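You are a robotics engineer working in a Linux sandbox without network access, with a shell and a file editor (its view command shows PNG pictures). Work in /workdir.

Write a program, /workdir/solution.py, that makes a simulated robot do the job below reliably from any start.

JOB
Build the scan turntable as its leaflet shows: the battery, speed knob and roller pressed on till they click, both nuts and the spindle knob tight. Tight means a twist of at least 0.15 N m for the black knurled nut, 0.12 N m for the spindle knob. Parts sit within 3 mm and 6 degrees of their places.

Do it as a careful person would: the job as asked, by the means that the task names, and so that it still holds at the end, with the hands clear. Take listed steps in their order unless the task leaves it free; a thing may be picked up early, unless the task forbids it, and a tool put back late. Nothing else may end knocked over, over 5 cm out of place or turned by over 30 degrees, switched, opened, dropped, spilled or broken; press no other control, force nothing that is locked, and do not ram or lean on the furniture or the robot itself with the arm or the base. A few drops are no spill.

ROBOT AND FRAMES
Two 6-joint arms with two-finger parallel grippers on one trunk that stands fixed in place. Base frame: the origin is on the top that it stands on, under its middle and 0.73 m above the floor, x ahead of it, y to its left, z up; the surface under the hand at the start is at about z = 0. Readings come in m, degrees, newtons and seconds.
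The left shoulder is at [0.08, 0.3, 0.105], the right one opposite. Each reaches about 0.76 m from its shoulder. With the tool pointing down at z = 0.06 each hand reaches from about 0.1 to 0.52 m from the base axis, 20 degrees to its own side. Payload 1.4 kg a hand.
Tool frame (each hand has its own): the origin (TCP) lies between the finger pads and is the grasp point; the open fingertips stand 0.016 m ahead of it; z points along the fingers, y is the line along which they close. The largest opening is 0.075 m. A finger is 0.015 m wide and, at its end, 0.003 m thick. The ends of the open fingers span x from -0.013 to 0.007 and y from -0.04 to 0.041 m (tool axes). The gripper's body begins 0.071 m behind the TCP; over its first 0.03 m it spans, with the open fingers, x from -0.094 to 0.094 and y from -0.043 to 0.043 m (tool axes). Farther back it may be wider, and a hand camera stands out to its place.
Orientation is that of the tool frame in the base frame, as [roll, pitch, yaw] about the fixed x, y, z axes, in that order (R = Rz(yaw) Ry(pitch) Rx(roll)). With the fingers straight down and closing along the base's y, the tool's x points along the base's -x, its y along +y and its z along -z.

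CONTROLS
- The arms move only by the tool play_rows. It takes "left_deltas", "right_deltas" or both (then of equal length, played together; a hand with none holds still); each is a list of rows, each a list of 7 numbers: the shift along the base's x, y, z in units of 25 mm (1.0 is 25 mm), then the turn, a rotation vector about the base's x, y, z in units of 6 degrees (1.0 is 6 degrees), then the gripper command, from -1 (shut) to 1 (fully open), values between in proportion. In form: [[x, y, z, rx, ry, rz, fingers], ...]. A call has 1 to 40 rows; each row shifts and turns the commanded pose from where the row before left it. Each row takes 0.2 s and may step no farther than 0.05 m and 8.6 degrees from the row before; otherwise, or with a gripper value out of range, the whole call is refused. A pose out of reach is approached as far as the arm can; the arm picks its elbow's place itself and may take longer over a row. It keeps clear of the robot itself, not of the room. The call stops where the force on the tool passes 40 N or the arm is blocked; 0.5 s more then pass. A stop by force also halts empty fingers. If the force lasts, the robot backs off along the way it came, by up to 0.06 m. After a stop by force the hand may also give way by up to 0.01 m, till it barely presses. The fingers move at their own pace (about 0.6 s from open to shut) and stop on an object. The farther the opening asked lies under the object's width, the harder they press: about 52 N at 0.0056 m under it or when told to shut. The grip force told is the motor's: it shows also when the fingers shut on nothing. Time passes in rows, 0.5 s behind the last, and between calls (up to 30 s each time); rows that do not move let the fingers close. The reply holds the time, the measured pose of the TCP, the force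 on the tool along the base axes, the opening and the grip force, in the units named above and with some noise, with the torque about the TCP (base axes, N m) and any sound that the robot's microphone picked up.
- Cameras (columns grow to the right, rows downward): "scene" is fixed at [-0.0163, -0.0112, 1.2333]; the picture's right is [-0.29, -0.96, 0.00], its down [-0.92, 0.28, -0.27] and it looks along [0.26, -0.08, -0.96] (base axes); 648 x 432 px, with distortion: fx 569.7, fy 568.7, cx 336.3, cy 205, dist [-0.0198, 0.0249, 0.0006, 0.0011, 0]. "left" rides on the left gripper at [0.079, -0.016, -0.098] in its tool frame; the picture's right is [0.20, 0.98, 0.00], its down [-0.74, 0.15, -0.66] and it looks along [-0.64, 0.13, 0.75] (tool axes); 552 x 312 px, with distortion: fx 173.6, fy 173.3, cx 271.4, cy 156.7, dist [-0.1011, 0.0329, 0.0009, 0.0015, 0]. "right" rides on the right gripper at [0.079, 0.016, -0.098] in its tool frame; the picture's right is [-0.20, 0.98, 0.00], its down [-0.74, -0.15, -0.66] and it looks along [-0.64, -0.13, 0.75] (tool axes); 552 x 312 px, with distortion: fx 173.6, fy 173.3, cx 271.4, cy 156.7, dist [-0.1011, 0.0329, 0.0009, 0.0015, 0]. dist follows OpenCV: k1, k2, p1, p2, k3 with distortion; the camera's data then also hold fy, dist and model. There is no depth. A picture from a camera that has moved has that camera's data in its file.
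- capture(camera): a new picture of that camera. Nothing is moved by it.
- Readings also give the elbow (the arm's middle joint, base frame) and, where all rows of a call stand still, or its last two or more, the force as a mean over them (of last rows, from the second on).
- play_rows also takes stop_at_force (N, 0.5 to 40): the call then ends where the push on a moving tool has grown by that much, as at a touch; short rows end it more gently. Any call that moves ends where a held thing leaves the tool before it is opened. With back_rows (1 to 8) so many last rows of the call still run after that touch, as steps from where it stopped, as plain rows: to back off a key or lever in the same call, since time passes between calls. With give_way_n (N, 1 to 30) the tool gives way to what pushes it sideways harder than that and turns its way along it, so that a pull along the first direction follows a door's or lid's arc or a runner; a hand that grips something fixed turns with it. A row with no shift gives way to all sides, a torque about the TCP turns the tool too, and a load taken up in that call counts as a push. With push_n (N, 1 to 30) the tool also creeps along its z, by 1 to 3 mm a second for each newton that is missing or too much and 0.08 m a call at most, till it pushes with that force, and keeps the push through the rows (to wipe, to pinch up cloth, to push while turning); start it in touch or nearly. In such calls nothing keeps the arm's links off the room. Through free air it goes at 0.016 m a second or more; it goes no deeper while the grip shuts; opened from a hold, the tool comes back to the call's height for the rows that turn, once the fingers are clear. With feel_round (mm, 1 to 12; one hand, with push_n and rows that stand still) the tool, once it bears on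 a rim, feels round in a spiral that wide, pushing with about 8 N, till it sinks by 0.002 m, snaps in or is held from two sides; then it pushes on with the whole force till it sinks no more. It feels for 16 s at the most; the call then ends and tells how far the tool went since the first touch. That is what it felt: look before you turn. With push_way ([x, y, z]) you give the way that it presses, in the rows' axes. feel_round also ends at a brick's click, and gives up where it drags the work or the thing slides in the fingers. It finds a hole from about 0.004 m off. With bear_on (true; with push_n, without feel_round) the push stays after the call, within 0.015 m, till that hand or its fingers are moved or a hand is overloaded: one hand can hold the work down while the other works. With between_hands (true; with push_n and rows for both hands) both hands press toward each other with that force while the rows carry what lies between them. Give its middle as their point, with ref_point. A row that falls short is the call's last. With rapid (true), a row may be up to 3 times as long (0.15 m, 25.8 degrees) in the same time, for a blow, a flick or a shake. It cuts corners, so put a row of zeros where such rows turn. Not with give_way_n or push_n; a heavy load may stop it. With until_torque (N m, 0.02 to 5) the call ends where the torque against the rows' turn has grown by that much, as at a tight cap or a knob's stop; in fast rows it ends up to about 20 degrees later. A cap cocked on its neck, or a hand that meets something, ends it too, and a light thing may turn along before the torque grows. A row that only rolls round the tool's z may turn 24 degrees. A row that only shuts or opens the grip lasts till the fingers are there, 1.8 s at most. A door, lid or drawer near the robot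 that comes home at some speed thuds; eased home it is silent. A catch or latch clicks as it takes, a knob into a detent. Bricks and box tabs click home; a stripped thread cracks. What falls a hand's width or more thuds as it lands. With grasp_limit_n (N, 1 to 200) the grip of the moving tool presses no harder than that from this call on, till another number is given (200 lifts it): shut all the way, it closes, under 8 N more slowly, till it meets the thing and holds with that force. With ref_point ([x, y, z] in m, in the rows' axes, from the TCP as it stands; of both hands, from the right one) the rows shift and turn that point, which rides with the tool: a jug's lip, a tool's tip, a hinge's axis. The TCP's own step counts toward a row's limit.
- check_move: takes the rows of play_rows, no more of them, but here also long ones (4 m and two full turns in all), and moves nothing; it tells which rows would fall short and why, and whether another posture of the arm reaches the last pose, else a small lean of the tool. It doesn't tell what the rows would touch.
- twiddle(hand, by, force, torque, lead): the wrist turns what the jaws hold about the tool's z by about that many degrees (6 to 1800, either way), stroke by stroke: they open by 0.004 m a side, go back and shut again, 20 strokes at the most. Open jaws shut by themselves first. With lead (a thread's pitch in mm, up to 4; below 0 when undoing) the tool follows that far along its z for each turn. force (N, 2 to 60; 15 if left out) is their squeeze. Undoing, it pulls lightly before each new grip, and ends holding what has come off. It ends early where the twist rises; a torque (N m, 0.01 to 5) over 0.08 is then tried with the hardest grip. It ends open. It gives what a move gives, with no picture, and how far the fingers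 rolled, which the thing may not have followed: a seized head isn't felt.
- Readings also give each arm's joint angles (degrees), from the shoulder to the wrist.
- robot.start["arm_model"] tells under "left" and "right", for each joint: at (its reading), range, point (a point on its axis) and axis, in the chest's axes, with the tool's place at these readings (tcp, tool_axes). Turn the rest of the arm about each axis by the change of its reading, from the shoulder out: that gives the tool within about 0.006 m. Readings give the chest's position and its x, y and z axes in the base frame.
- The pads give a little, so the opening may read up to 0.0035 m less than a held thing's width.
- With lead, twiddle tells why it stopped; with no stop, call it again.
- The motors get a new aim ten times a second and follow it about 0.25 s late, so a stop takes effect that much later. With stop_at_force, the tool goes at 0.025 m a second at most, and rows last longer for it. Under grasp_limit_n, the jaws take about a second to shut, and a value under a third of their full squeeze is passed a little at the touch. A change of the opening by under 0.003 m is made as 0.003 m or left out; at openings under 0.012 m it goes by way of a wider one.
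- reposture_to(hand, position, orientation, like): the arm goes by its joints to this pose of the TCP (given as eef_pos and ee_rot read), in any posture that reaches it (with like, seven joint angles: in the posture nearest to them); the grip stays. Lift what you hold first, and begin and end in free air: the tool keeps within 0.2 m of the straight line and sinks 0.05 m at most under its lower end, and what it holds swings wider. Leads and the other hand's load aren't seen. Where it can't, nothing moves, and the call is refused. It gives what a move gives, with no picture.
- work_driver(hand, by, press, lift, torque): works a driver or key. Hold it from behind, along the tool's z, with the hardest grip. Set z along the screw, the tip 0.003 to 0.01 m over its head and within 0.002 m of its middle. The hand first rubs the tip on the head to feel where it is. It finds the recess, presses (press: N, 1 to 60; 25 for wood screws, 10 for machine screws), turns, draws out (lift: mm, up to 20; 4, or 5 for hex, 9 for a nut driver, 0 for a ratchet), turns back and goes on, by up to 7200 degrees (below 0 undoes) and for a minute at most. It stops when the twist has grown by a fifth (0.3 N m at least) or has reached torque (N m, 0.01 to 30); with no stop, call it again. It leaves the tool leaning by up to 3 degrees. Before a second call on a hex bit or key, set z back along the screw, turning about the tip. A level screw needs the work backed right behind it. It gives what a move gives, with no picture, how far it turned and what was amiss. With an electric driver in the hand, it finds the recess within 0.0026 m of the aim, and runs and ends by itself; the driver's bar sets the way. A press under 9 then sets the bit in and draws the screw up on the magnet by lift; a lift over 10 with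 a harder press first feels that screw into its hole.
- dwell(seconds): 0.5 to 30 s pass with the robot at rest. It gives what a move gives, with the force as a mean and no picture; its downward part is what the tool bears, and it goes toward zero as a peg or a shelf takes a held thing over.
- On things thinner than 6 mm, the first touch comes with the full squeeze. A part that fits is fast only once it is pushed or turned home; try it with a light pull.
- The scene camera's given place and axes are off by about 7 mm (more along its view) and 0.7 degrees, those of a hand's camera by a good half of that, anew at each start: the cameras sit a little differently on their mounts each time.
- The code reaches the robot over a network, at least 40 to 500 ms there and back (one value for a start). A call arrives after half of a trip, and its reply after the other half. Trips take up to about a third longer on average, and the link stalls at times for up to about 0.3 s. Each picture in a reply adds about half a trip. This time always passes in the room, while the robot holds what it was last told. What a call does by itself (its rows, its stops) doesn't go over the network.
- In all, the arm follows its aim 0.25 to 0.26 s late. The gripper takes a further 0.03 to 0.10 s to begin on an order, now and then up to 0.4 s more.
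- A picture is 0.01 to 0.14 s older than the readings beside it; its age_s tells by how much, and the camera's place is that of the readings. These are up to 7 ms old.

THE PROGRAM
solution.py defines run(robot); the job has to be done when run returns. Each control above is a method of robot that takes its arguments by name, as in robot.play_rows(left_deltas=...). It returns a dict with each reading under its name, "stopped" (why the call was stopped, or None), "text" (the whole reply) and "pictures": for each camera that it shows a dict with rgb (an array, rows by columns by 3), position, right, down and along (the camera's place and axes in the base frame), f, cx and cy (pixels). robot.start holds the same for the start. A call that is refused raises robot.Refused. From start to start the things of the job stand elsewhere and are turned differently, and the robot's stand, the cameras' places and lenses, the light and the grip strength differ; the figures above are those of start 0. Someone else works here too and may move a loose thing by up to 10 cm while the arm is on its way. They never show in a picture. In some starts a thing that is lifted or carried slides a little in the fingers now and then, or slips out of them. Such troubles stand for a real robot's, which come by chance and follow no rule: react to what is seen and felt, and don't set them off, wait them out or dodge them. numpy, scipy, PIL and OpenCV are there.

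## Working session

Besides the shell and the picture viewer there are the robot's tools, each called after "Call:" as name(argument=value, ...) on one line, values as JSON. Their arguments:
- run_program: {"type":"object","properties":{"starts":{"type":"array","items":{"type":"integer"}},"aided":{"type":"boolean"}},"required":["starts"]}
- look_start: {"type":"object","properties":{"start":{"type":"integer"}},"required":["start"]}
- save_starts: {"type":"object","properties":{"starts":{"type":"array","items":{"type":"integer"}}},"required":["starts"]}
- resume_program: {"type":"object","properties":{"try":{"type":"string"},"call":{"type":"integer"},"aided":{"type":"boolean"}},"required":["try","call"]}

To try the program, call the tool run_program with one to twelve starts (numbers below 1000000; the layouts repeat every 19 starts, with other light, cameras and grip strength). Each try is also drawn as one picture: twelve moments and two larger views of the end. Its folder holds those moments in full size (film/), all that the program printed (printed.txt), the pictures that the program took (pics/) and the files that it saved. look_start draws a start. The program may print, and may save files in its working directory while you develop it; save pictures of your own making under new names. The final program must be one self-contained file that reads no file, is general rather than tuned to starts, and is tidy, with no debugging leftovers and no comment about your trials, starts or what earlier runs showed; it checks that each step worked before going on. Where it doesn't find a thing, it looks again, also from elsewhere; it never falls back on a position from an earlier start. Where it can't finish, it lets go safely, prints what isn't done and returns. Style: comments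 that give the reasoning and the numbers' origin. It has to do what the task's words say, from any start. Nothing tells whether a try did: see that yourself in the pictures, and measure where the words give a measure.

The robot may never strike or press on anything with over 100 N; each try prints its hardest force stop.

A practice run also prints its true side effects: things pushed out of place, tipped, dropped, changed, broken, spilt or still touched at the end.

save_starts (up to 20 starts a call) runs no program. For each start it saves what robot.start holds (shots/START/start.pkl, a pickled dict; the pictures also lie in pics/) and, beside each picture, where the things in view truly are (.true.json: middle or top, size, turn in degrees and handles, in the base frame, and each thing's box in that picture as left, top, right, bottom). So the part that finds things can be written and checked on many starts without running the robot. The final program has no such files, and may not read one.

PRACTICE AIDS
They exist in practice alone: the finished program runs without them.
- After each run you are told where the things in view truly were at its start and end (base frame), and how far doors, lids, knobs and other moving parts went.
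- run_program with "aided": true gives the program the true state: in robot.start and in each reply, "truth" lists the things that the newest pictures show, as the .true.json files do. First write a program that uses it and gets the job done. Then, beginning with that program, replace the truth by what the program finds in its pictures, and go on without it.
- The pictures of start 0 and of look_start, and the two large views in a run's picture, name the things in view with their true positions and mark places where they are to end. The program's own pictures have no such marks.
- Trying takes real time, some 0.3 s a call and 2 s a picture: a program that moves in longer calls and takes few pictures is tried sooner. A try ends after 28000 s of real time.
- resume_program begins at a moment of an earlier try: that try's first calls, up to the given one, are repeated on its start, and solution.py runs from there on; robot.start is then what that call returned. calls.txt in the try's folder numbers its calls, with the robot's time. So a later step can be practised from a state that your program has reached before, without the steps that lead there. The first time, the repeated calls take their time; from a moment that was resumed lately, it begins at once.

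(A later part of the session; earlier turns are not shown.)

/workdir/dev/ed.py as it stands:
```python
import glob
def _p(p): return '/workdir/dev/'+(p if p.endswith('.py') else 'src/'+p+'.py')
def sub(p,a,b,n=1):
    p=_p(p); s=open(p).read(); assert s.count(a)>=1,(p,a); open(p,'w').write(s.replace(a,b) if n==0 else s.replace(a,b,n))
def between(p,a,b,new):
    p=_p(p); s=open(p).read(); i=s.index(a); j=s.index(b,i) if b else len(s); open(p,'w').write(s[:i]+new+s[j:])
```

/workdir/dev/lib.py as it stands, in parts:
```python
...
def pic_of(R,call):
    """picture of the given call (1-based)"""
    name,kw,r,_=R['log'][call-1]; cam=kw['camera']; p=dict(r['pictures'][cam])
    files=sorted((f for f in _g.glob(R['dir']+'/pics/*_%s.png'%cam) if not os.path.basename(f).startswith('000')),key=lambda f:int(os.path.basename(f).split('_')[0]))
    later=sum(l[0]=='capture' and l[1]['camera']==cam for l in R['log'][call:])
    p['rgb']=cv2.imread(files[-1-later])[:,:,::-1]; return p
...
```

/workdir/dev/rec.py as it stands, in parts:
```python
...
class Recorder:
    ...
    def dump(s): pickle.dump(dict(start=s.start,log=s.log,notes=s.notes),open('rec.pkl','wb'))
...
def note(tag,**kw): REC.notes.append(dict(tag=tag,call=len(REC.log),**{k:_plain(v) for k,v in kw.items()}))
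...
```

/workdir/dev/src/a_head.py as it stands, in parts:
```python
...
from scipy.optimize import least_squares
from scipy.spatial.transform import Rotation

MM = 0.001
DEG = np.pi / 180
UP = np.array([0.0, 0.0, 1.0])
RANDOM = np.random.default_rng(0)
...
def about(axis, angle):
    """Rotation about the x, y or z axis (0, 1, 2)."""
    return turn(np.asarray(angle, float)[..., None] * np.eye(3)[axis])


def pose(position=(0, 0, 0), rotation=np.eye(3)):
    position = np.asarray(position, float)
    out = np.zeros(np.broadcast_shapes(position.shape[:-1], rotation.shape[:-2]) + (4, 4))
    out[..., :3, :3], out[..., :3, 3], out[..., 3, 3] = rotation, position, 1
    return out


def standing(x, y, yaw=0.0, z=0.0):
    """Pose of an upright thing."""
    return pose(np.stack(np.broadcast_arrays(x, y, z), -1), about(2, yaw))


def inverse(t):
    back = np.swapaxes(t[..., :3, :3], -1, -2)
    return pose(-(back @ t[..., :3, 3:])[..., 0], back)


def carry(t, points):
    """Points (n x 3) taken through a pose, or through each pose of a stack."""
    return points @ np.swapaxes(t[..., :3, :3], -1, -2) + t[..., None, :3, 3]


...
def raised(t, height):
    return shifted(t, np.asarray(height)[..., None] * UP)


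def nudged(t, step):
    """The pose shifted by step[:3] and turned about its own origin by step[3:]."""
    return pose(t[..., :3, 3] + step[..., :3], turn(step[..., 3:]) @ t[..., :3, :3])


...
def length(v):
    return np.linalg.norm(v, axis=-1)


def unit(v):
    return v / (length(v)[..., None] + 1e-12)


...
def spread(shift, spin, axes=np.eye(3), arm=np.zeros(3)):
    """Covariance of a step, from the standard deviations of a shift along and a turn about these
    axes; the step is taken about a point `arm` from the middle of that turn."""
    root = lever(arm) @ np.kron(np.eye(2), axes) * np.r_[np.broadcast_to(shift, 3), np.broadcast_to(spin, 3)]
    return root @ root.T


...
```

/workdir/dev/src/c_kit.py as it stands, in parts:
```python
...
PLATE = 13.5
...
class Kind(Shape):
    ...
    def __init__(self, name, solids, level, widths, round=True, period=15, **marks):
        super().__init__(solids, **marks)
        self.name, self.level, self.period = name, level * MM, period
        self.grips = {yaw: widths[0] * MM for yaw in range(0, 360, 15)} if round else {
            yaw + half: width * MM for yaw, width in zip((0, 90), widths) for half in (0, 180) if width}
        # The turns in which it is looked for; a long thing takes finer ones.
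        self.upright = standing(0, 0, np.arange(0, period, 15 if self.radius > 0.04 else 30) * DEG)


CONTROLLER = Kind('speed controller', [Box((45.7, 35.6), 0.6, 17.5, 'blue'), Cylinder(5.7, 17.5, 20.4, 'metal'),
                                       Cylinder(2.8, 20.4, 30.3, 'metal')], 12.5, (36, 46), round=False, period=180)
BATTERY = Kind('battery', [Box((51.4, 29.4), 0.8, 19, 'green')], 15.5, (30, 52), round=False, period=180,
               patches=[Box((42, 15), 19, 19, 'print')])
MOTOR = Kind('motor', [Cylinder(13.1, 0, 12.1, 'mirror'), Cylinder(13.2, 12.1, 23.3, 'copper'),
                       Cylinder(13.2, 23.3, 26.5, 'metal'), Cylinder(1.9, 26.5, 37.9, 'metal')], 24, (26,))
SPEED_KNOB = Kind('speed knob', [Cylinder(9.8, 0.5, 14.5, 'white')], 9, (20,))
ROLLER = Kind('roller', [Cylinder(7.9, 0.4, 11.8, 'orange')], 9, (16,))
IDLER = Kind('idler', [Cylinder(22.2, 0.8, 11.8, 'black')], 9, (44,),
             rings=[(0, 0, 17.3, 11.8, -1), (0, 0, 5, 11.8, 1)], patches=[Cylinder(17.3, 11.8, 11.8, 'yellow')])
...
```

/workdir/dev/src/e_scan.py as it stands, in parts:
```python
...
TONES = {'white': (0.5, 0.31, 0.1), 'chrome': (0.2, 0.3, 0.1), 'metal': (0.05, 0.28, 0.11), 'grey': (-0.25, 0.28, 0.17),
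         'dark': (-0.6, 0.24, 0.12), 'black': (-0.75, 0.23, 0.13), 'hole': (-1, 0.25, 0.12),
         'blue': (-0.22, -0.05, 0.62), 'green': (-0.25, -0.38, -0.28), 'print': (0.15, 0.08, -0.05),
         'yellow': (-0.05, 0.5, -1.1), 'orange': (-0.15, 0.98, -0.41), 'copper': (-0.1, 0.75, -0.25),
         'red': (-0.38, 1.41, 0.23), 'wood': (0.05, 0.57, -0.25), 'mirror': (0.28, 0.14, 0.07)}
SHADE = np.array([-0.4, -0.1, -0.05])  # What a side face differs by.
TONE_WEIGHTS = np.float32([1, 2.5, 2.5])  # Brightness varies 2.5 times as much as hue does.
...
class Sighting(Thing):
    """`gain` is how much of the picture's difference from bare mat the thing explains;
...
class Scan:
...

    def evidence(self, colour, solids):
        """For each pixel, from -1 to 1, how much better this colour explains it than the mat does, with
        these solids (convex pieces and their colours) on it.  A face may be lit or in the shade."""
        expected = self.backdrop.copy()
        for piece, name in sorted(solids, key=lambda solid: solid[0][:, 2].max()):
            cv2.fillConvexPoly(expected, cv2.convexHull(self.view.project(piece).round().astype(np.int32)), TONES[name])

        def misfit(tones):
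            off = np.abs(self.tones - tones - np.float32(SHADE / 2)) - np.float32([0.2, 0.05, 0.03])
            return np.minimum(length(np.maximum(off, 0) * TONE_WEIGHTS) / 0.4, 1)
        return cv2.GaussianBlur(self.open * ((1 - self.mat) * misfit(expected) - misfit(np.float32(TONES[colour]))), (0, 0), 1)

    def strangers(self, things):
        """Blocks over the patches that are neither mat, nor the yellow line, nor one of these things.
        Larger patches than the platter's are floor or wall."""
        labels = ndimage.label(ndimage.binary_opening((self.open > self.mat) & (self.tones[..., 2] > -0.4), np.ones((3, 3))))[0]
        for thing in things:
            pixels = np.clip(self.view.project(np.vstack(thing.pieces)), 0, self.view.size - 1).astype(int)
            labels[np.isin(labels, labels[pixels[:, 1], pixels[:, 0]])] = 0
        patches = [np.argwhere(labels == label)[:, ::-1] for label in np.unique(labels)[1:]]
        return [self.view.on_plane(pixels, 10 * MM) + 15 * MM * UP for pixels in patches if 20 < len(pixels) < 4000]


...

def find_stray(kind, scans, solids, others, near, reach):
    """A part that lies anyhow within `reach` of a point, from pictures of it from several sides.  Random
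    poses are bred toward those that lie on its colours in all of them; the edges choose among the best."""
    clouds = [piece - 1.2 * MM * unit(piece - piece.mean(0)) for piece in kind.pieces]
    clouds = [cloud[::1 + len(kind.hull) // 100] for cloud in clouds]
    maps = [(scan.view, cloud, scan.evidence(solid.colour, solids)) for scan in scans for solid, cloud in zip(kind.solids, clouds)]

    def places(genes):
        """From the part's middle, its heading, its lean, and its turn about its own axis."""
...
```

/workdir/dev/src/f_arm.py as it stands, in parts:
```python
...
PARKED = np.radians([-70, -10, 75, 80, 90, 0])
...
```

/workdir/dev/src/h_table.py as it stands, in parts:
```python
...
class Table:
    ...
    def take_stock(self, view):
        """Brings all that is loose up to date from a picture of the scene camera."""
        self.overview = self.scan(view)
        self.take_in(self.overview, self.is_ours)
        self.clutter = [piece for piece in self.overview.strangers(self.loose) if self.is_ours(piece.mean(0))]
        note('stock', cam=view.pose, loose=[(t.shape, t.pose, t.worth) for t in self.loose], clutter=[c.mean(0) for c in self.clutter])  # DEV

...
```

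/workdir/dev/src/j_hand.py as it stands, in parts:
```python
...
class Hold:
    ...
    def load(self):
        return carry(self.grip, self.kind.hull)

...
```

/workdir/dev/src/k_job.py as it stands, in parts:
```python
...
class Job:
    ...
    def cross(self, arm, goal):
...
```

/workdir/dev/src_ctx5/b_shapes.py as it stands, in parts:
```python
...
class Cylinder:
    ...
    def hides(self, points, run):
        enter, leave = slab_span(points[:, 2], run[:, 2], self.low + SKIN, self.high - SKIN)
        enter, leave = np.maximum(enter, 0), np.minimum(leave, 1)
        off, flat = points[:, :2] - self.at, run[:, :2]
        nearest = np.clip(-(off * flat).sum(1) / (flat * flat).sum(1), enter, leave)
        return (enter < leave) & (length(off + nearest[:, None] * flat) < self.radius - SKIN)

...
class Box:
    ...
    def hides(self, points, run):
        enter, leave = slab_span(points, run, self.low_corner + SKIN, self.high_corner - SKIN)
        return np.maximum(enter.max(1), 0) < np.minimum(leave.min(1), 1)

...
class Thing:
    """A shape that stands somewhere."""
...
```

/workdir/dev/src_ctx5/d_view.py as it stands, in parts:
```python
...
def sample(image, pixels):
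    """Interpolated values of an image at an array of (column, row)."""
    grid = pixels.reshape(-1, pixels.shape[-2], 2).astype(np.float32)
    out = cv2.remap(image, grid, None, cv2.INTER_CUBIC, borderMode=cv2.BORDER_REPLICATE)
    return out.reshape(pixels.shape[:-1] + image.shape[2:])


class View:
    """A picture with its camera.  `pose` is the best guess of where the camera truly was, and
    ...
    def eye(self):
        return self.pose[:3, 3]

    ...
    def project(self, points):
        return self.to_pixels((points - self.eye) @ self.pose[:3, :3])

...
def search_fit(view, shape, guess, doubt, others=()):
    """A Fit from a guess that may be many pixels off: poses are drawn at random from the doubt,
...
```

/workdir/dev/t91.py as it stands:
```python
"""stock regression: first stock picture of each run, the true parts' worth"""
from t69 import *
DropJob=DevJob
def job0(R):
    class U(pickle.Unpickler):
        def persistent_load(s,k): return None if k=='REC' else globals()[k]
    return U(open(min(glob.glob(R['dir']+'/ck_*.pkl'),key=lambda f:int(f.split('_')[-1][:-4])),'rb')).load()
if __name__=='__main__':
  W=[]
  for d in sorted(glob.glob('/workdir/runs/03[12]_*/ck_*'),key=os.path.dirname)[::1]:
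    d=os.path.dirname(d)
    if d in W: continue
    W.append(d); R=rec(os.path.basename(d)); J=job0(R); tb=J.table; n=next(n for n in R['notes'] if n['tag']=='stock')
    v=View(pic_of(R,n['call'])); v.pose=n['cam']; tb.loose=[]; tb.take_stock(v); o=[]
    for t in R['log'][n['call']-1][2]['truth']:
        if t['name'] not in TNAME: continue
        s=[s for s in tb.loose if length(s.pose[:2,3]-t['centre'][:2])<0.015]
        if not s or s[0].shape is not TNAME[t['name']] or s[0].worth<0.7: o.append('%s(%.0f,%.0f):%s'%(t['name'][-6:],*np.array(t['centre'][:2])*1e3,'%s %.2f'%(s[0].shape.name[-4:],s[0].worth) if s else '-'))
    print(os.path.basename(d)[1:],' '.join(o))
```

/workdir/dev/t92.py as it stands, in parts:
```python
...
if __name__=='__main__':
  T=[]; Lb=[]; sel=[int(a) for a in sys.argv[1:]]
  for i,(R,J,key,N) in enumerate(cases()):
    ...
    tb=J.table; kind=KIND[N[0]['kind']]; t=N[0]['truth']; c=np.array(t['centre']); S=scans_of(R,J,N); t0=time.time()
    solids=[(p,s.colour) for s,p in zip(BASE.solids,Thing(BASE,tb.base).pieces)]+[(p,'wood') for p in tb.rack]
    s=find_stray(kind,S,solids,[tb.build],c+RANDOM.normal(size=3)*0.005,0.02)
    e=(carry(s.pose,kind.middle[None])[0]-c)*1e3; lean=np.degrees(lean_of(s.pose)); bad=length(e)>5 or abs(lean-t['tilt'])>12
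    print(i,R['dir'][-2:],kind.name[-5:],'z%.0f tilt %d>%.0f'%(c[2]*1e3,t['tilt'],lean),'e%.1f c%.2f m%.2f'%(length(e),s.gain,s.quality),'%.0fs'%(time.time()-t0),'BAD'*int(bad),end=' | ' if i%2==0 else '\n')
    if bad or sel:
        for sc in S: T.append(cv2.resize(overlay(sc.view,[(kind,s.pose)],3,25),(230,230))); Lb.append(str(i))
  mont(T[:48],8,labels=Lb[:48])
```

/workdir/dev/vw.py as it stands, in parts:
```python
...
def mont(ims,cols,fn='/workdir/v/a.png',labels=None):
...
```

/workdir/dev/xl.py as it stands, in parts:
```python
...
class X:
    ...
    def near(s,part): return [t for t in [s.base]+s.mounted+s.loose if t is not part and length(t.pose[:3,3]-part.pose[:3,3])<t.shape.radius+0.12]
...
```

View /workdir/v/a.png

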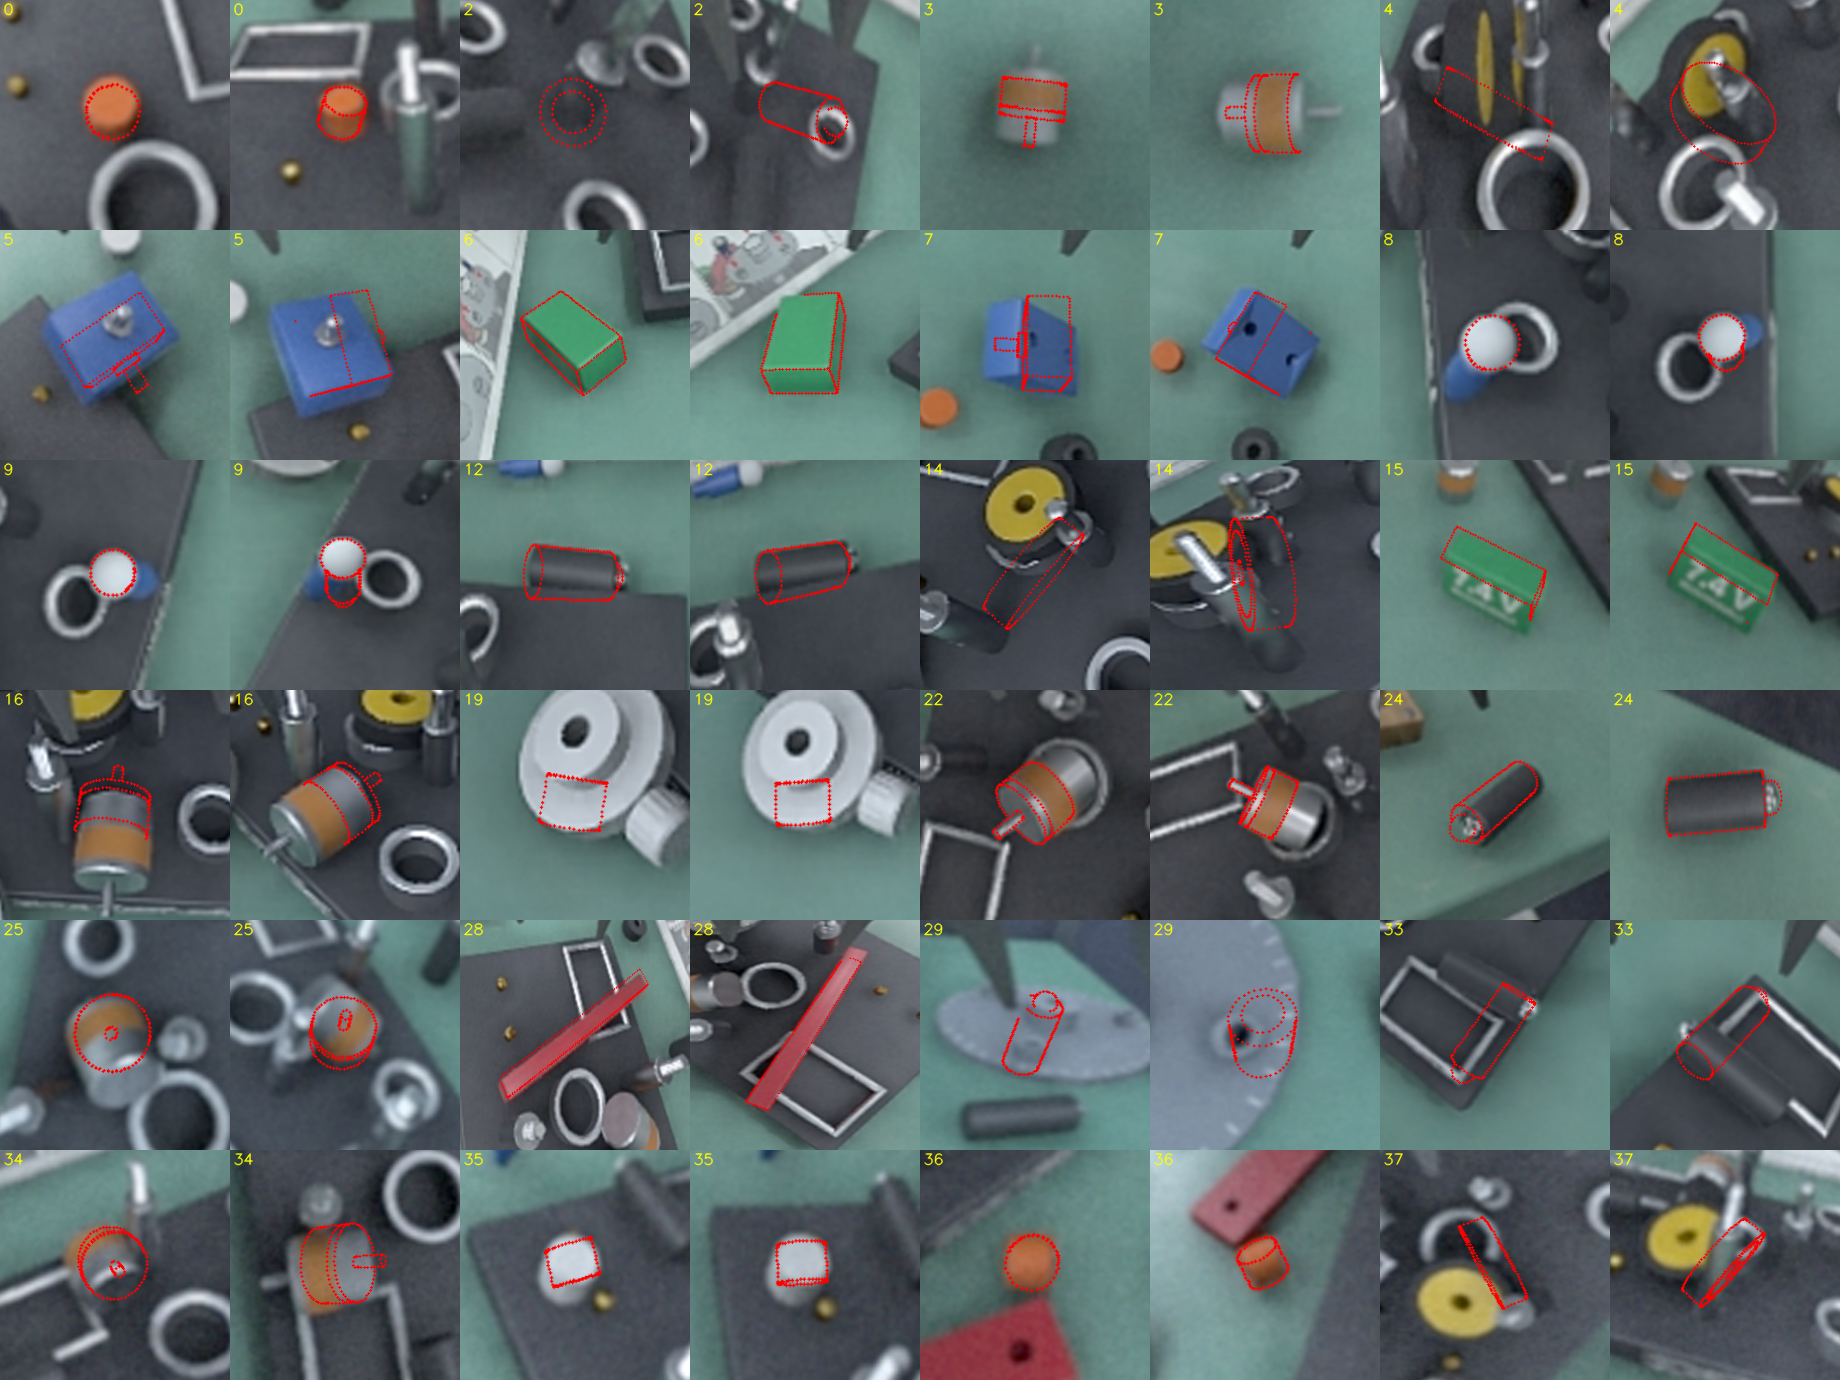

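```bash
cd /workdir/dev; python - <<'E'
from ed import *
sub('a_head',"from scipy.spatial.transform","from scipy.spatial import ConvexHull\nfrom scipy.spatial.transform")
between('e_scan',"    def evidence(self","    def strangers(self",'''    def evidence(self, colours, solids):
        """For each pixel, from -1 to 1, how much better one of these colours explains it than the mat does,
        with these solids (convex pieces and their colours) on it.  A face may be lit or in the shade."""
        expected = self.backdrop.copy()
        for piece, colour in sorted(solids, key=lambda solid: solid[0][:, 2].max()):
            cv2.fillConvexPoly(expected, cv2.convexHull(self.view.project(piece).round().astype(np.int32)), TONES[colour])
        misfit = lambda tones: length(np.maximum(np.abs(self.tones - tones - SHADE / 2) - np.abs(SHADE) / 2, 0) * TONE_WEIGHTS)
        behind, own = (1 - self.mat) * misfit(expected), np.min([misfit(TONES[colour]) for colour in colours], 0)
        return cv2.GaussianBlur(np.float32(self.open * (behind - own) / np.maximum(behind + own, 0.3)), (0, 0), 0.7)

''')
between('e_scan',"def find_stray(",None,'''def skin(kind, count=240):
    """For each solid of a part: evenly strewn points on its outside, their normals, and its colours."""
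    hulls = [ConvexHull(piece) for piece in kind.pieces]
    for solid, hull in zip(kind.solids, hulls):
        corners = hull.points[hull.simplices]
        areas = length(np.cross(corners[:, 1] - corners[:, 0], corners[:, 2] - corners[:, 0]))
        faces = np.searchsorted(np.cumsum(areas), np.arange(0, areas.sum(), 2 * sum(h.area for h in hulls) / count))
        points, normals = (RANDOM.dirichlet([1, 1, 1], len(faces))[..., None] * corners[faces]).sum(1), hull.equations[faces, :3]
        outside = ~np.any([other.hides(points, 1 * MM * normals + 1e-9) for other in kind.solids], 0)
        prints = [colour for _, colour in kind.patches if colour != 'hole']
        yield points[outside], normals[outside], [solid.colour.replace('mirror', 'metal')] + prints


def find_stray(kind, scans, solids, others, near, reach):
    """A part that lies anyhow within `reach` of a point, from pictures of it from several sides.  Random
    poses are bred toward those that cover most of its colours in all of them; the edges choose among the best."""
    maps = [(scan.view, points, normals, scan.evidence(colours, solids)) for points, normals, colours in skin(kind) for scan in scans]

    def cover(places):
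        total = 0
        for view, points, normals, image in maps:
            facing = np.maximum(unit(carry(inverse(places), view.eye[None])) @ normals.T, 0)[:, 0]
            total += (facing * sample(image, view.project(carry(places, points)))).sum(1)
        return 4 * total / sum(len(points) for _, points, _, _ in maps)  # A body's mean outline is a quarter of its skin.

    # Each family starts with another posture and heading.  Most parts rest level, on the mat or on the plate.
    level = [raised(posture, height) for posture in kind.rests for height in (0, PLATE * MM)]
    free = [raised(kind.resting(yaw, lean), 5 * MM) for yaw in kind.sides for lean in (30, 75, 115)]
    options = []
    for postures, sway, bonus in (level, 0.1, 0.1), (free, 1, 0):
        places = (standing(*near[:2], np.arange(0, 360, 45)[:, None] * DEG) @ np.array(postures)).reshape(-1, 1, 4, 4)
        places = places @ pose(kind.middle)
        width = np.array([reach / 2, reach / 2, 0.012 * sway, 15 * DEG * sway, 15 * DEG * sway, 20 * DEG])
        for count in 400, 100, 60, 60, 40, 40:
            steps = width * RANDOM.normal(size=(len(places), count, 6))
            places = np.concatenate([places, nudged(places[:, RANDOM.integers(places.shape[1], size=count)], steps)], 1)
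            worth = cover(places.reshape(-1, 4, 4) @ pose(-kind.middle)).reshape(places.shape[:2])
            places = np.take_along_axis(places, np.argsort(-worth)[:, :4, None, None], 1)
            width = np.minimum(width, [8 * MM] * 3 + [30 * DEG] * 3) * 0.65
        for place in places[np.argsort(-worth.max(1))[:5], 0] @ pose(-kind.middle):
            doubt = spread(np.array([2, 2, 1 + sway]) * MM, np.array([6 * sway, 6 * sway, 6]) * DEG, arm=-place[:3, :3] @ kind.middle)
            matches = []
            for scan in scans:
                fit = search_fit(scan.view, kind, place, doubt, others)
                place, doubt, matches = fit.pose, fit.doubt + spread(0.7 * MM, 0.5 * DEG), matches + [fit.match]
            options.append(Sighting(kind, place, cover(place[None])[0] + bonus, np.mean(matches)))
            options[-1].doubt = doubt
    note('stray', options=[(o.gain, o.quality, o.pose) for o in options])  # DEV
    return max(options, key=lambda option: option.gain + option.quality)
''')
sub('c_kit',"""        self.upright = standing(0, 0, np.arange(0, period, 15 if self.radius > 0.04 else 30) * DEG)
""",'''        self.upright = standing(0, 0, np.arange(0, period, 15 if self.radius > 0.04 else 30) * DEG)
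        # The lines about which it may tip over, and the postures in which it stays; a flat part doesn't stay on edge.
        self.sides = [0] if round else [0, 90]
        lying = [min((self.resting(yaw, lean) for lean in range(84, 97)), key=lambda rest: carry(rest, self.middle[None])[0, 2])
                 for yaw in self.sides]
        self.rests = [np.eye(4)] + lying * bool(self.height > 0.6 * np.ptp(self.hull[:, :2], axis=0).min())

    def resting(self, yaw, lean):
        """The part on the table, tipped by `lean` about the line along which grips of this yaw close."""
        rotation = about(1, lean * DEG) @ about(2, -yaw * DEG)
        return pose(-(rotation @ self.middle) * [1, 1, 0] - (self.hull @ rotation[2]).min() * UP, rotation)
''')
sub('t92.py',"""    solids=[(p,s.colour)""","""    v=View(pic_of(R,key)); v.pose=next(n for n in R['notes'] if n['tag']=='fell' and n['call']==key)['cam']@v.told; tb.loose=[]
    for a in J.arms: a.joints=PARKED
    if (i,0) not in ST: tb.take_stock(v); ST[i,0]=[(x.shape.name,x.pose) for x in tb.loose if x.worth>0.5]
    L=[Thing(KIND[k],p) for k,p in ST[i,0] if length(p[:2,3]-c[:2])>0.02+0.5*KIND[k].radius]; t0=time.time()
    solids=[(p,s.colour) for x in L for s,p in zip(x.shape.solids,x.pieces)]+[(p,s.colour)""")
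sub('t92.py',"  T=[]; Lb=[];","  ST=pickle.load(open('/tmp/ST.pkl','rb')) if os.path.exists('/tmp/ST.pkl') else {}; nb=0; T=[]; Lb=[];")
sub('t92.py',"  mont(T[:48]","  pickle.dump(ST,open('/tmp/ST.pkl','wb')); print('bad',nb)\n  mont(T[:48]")
between('t92.py',"    print(i,R['dir']","    if bad or sel","""    bad=(length(e)>7 or abs(lean-t['tilt'])>15) and t['tilt']<125; nb+=bad
    if bad or sel: print(i,kind.name[-5:],'z%.0f t%d>%.0f'%(c[2]*1e3,t['tilt'],lean),'e%.0f c%.2f m%.2f'%(length(e),s.gain,s.quality),'a%.0f'%np.degrees(np.arccos(unit(S[0].view.eye-c)@unit(S[-1].view.eye-c))),'%.0fs'%(time.time()-t0),end=' | ')
""")
E
python t92.py
```

```text
2  post z23 t90>3 e53 c0.40 m0.61 a42 2s | 4 idler z36 t90>4 e19 c0.58 m0.39 a41 2s | 10 motor z13 t90>96 e9 c0.45 m0.84 a11 3s | 14 idler z32 t0>130 e41 c0.42 m0.67 a49 1s | 19  knob z10 t89>2 e41 c1.12 m0.44 a8 2s | 25 motor z29 t119>117 e8 c0.40 m0.77 a19 2s | 28 ridge z32 t91>88 e34 c0.36 m0.90 a28 3s | 31  post z9 t90>86 e10 c0.58 m0.76 a38 2s | 33  post z23 t90>91 e30 c0.52 m0.62 a31 2s | 35  knob z22 t0>3 e16 c1.03 m0.84 a9 2s | 36 oller z8 t90>6 e2 c0.78 m0.78 a58 3s | 37 idler z28 t25>131 e10 c0.51 m0.80 a44 2s | 38  post z23 t90>89 e60 c0.18 m0.56 a33 2s | 42  post z23 t90>93 e44 c0.25 m0.55 a25 2s | 45  knob z10 t90>2 e3 c0.75 m0.79 a21 2s | bad 15
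```

```bash
cd /workdir/dev; ls; wc -l src/*
```

```text
V.pkl
V2.pkl
V3.pkl
V4.pkl
aid.py
aim.py
bba.py
bfit.py
bt.py
build.py
cal17.pkl
col.py
dims.py
dims1.pkl
e1.py
e2.py
e3.py
e4.py
e5.py
ed.py
ffit.py
fke.py
fr.py
kin.py
lg.py
lib.py
mock.py
mot.py
old
p1.py
p2.py
rec.py
refit.py
sh.py
slack.pkl
src
src_bak11
src_ctx5
sv.py
t1.py
t10.py
t11.py
t12.py
t13.py
t14.py
t15.py
t16.py
t17.py
t18.py
t19.py
t2.py
t20.py
t21.py
t22.py
t23.py
t24.py
t25.py
t26.py
t27.py
t28.py
t29.py
t3.py
t30.py
t31.py
t32.py
t33.py
t34.py
t35.py
t36.py
t37.py
t38.py
t39.py
t4.py
t40.py
t41.py
t42.pkl
t42.py
t43.py
t44.py
t45.pkl
t45.py
t46.py
t47.py
t48.py
t49.py
t5.py
t50.py
t51.py
t52.py
t53.py
t54.py
t55.py
t56.py
t57.py
t58.py
t59.py
t6.py
t60.py
t61.py
t62.py
t63.py
t64.py
t65.py
t66.py
t67.py
t68.py
t69.py
t7.py
t70.py
t71.py
t72.py
t73.py
t74.py
t75.py
t76.py
t77.py
t78.py
t8.py
t80.py
t81.py
t82.py
t83.py
t84.py
t85.py
t86.py
t87.py
t88.py
t89.py
t9.py
t90.py
t91.py
t92.py
tl.py
vis.py
vw.py
x1.py
x2.py
x20.py
x3.py
x4.py
x5.py
x6.py
x7.py
xl.py
y1.py
y2.py
   129 src/a_head.py
   174 src/b_shapes.py
   107 src/c_kit.py
   169 src/d_view.py
   168 src/e_kin.py
   211 src/e_scan.py
   289 src/f_arm.py
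    79 src/g_calib.py
   238 src/h_table.py
   124 src/i_plan.py
   330 src/j_hand.py
   339 src/k_job.py
  2357 total
```

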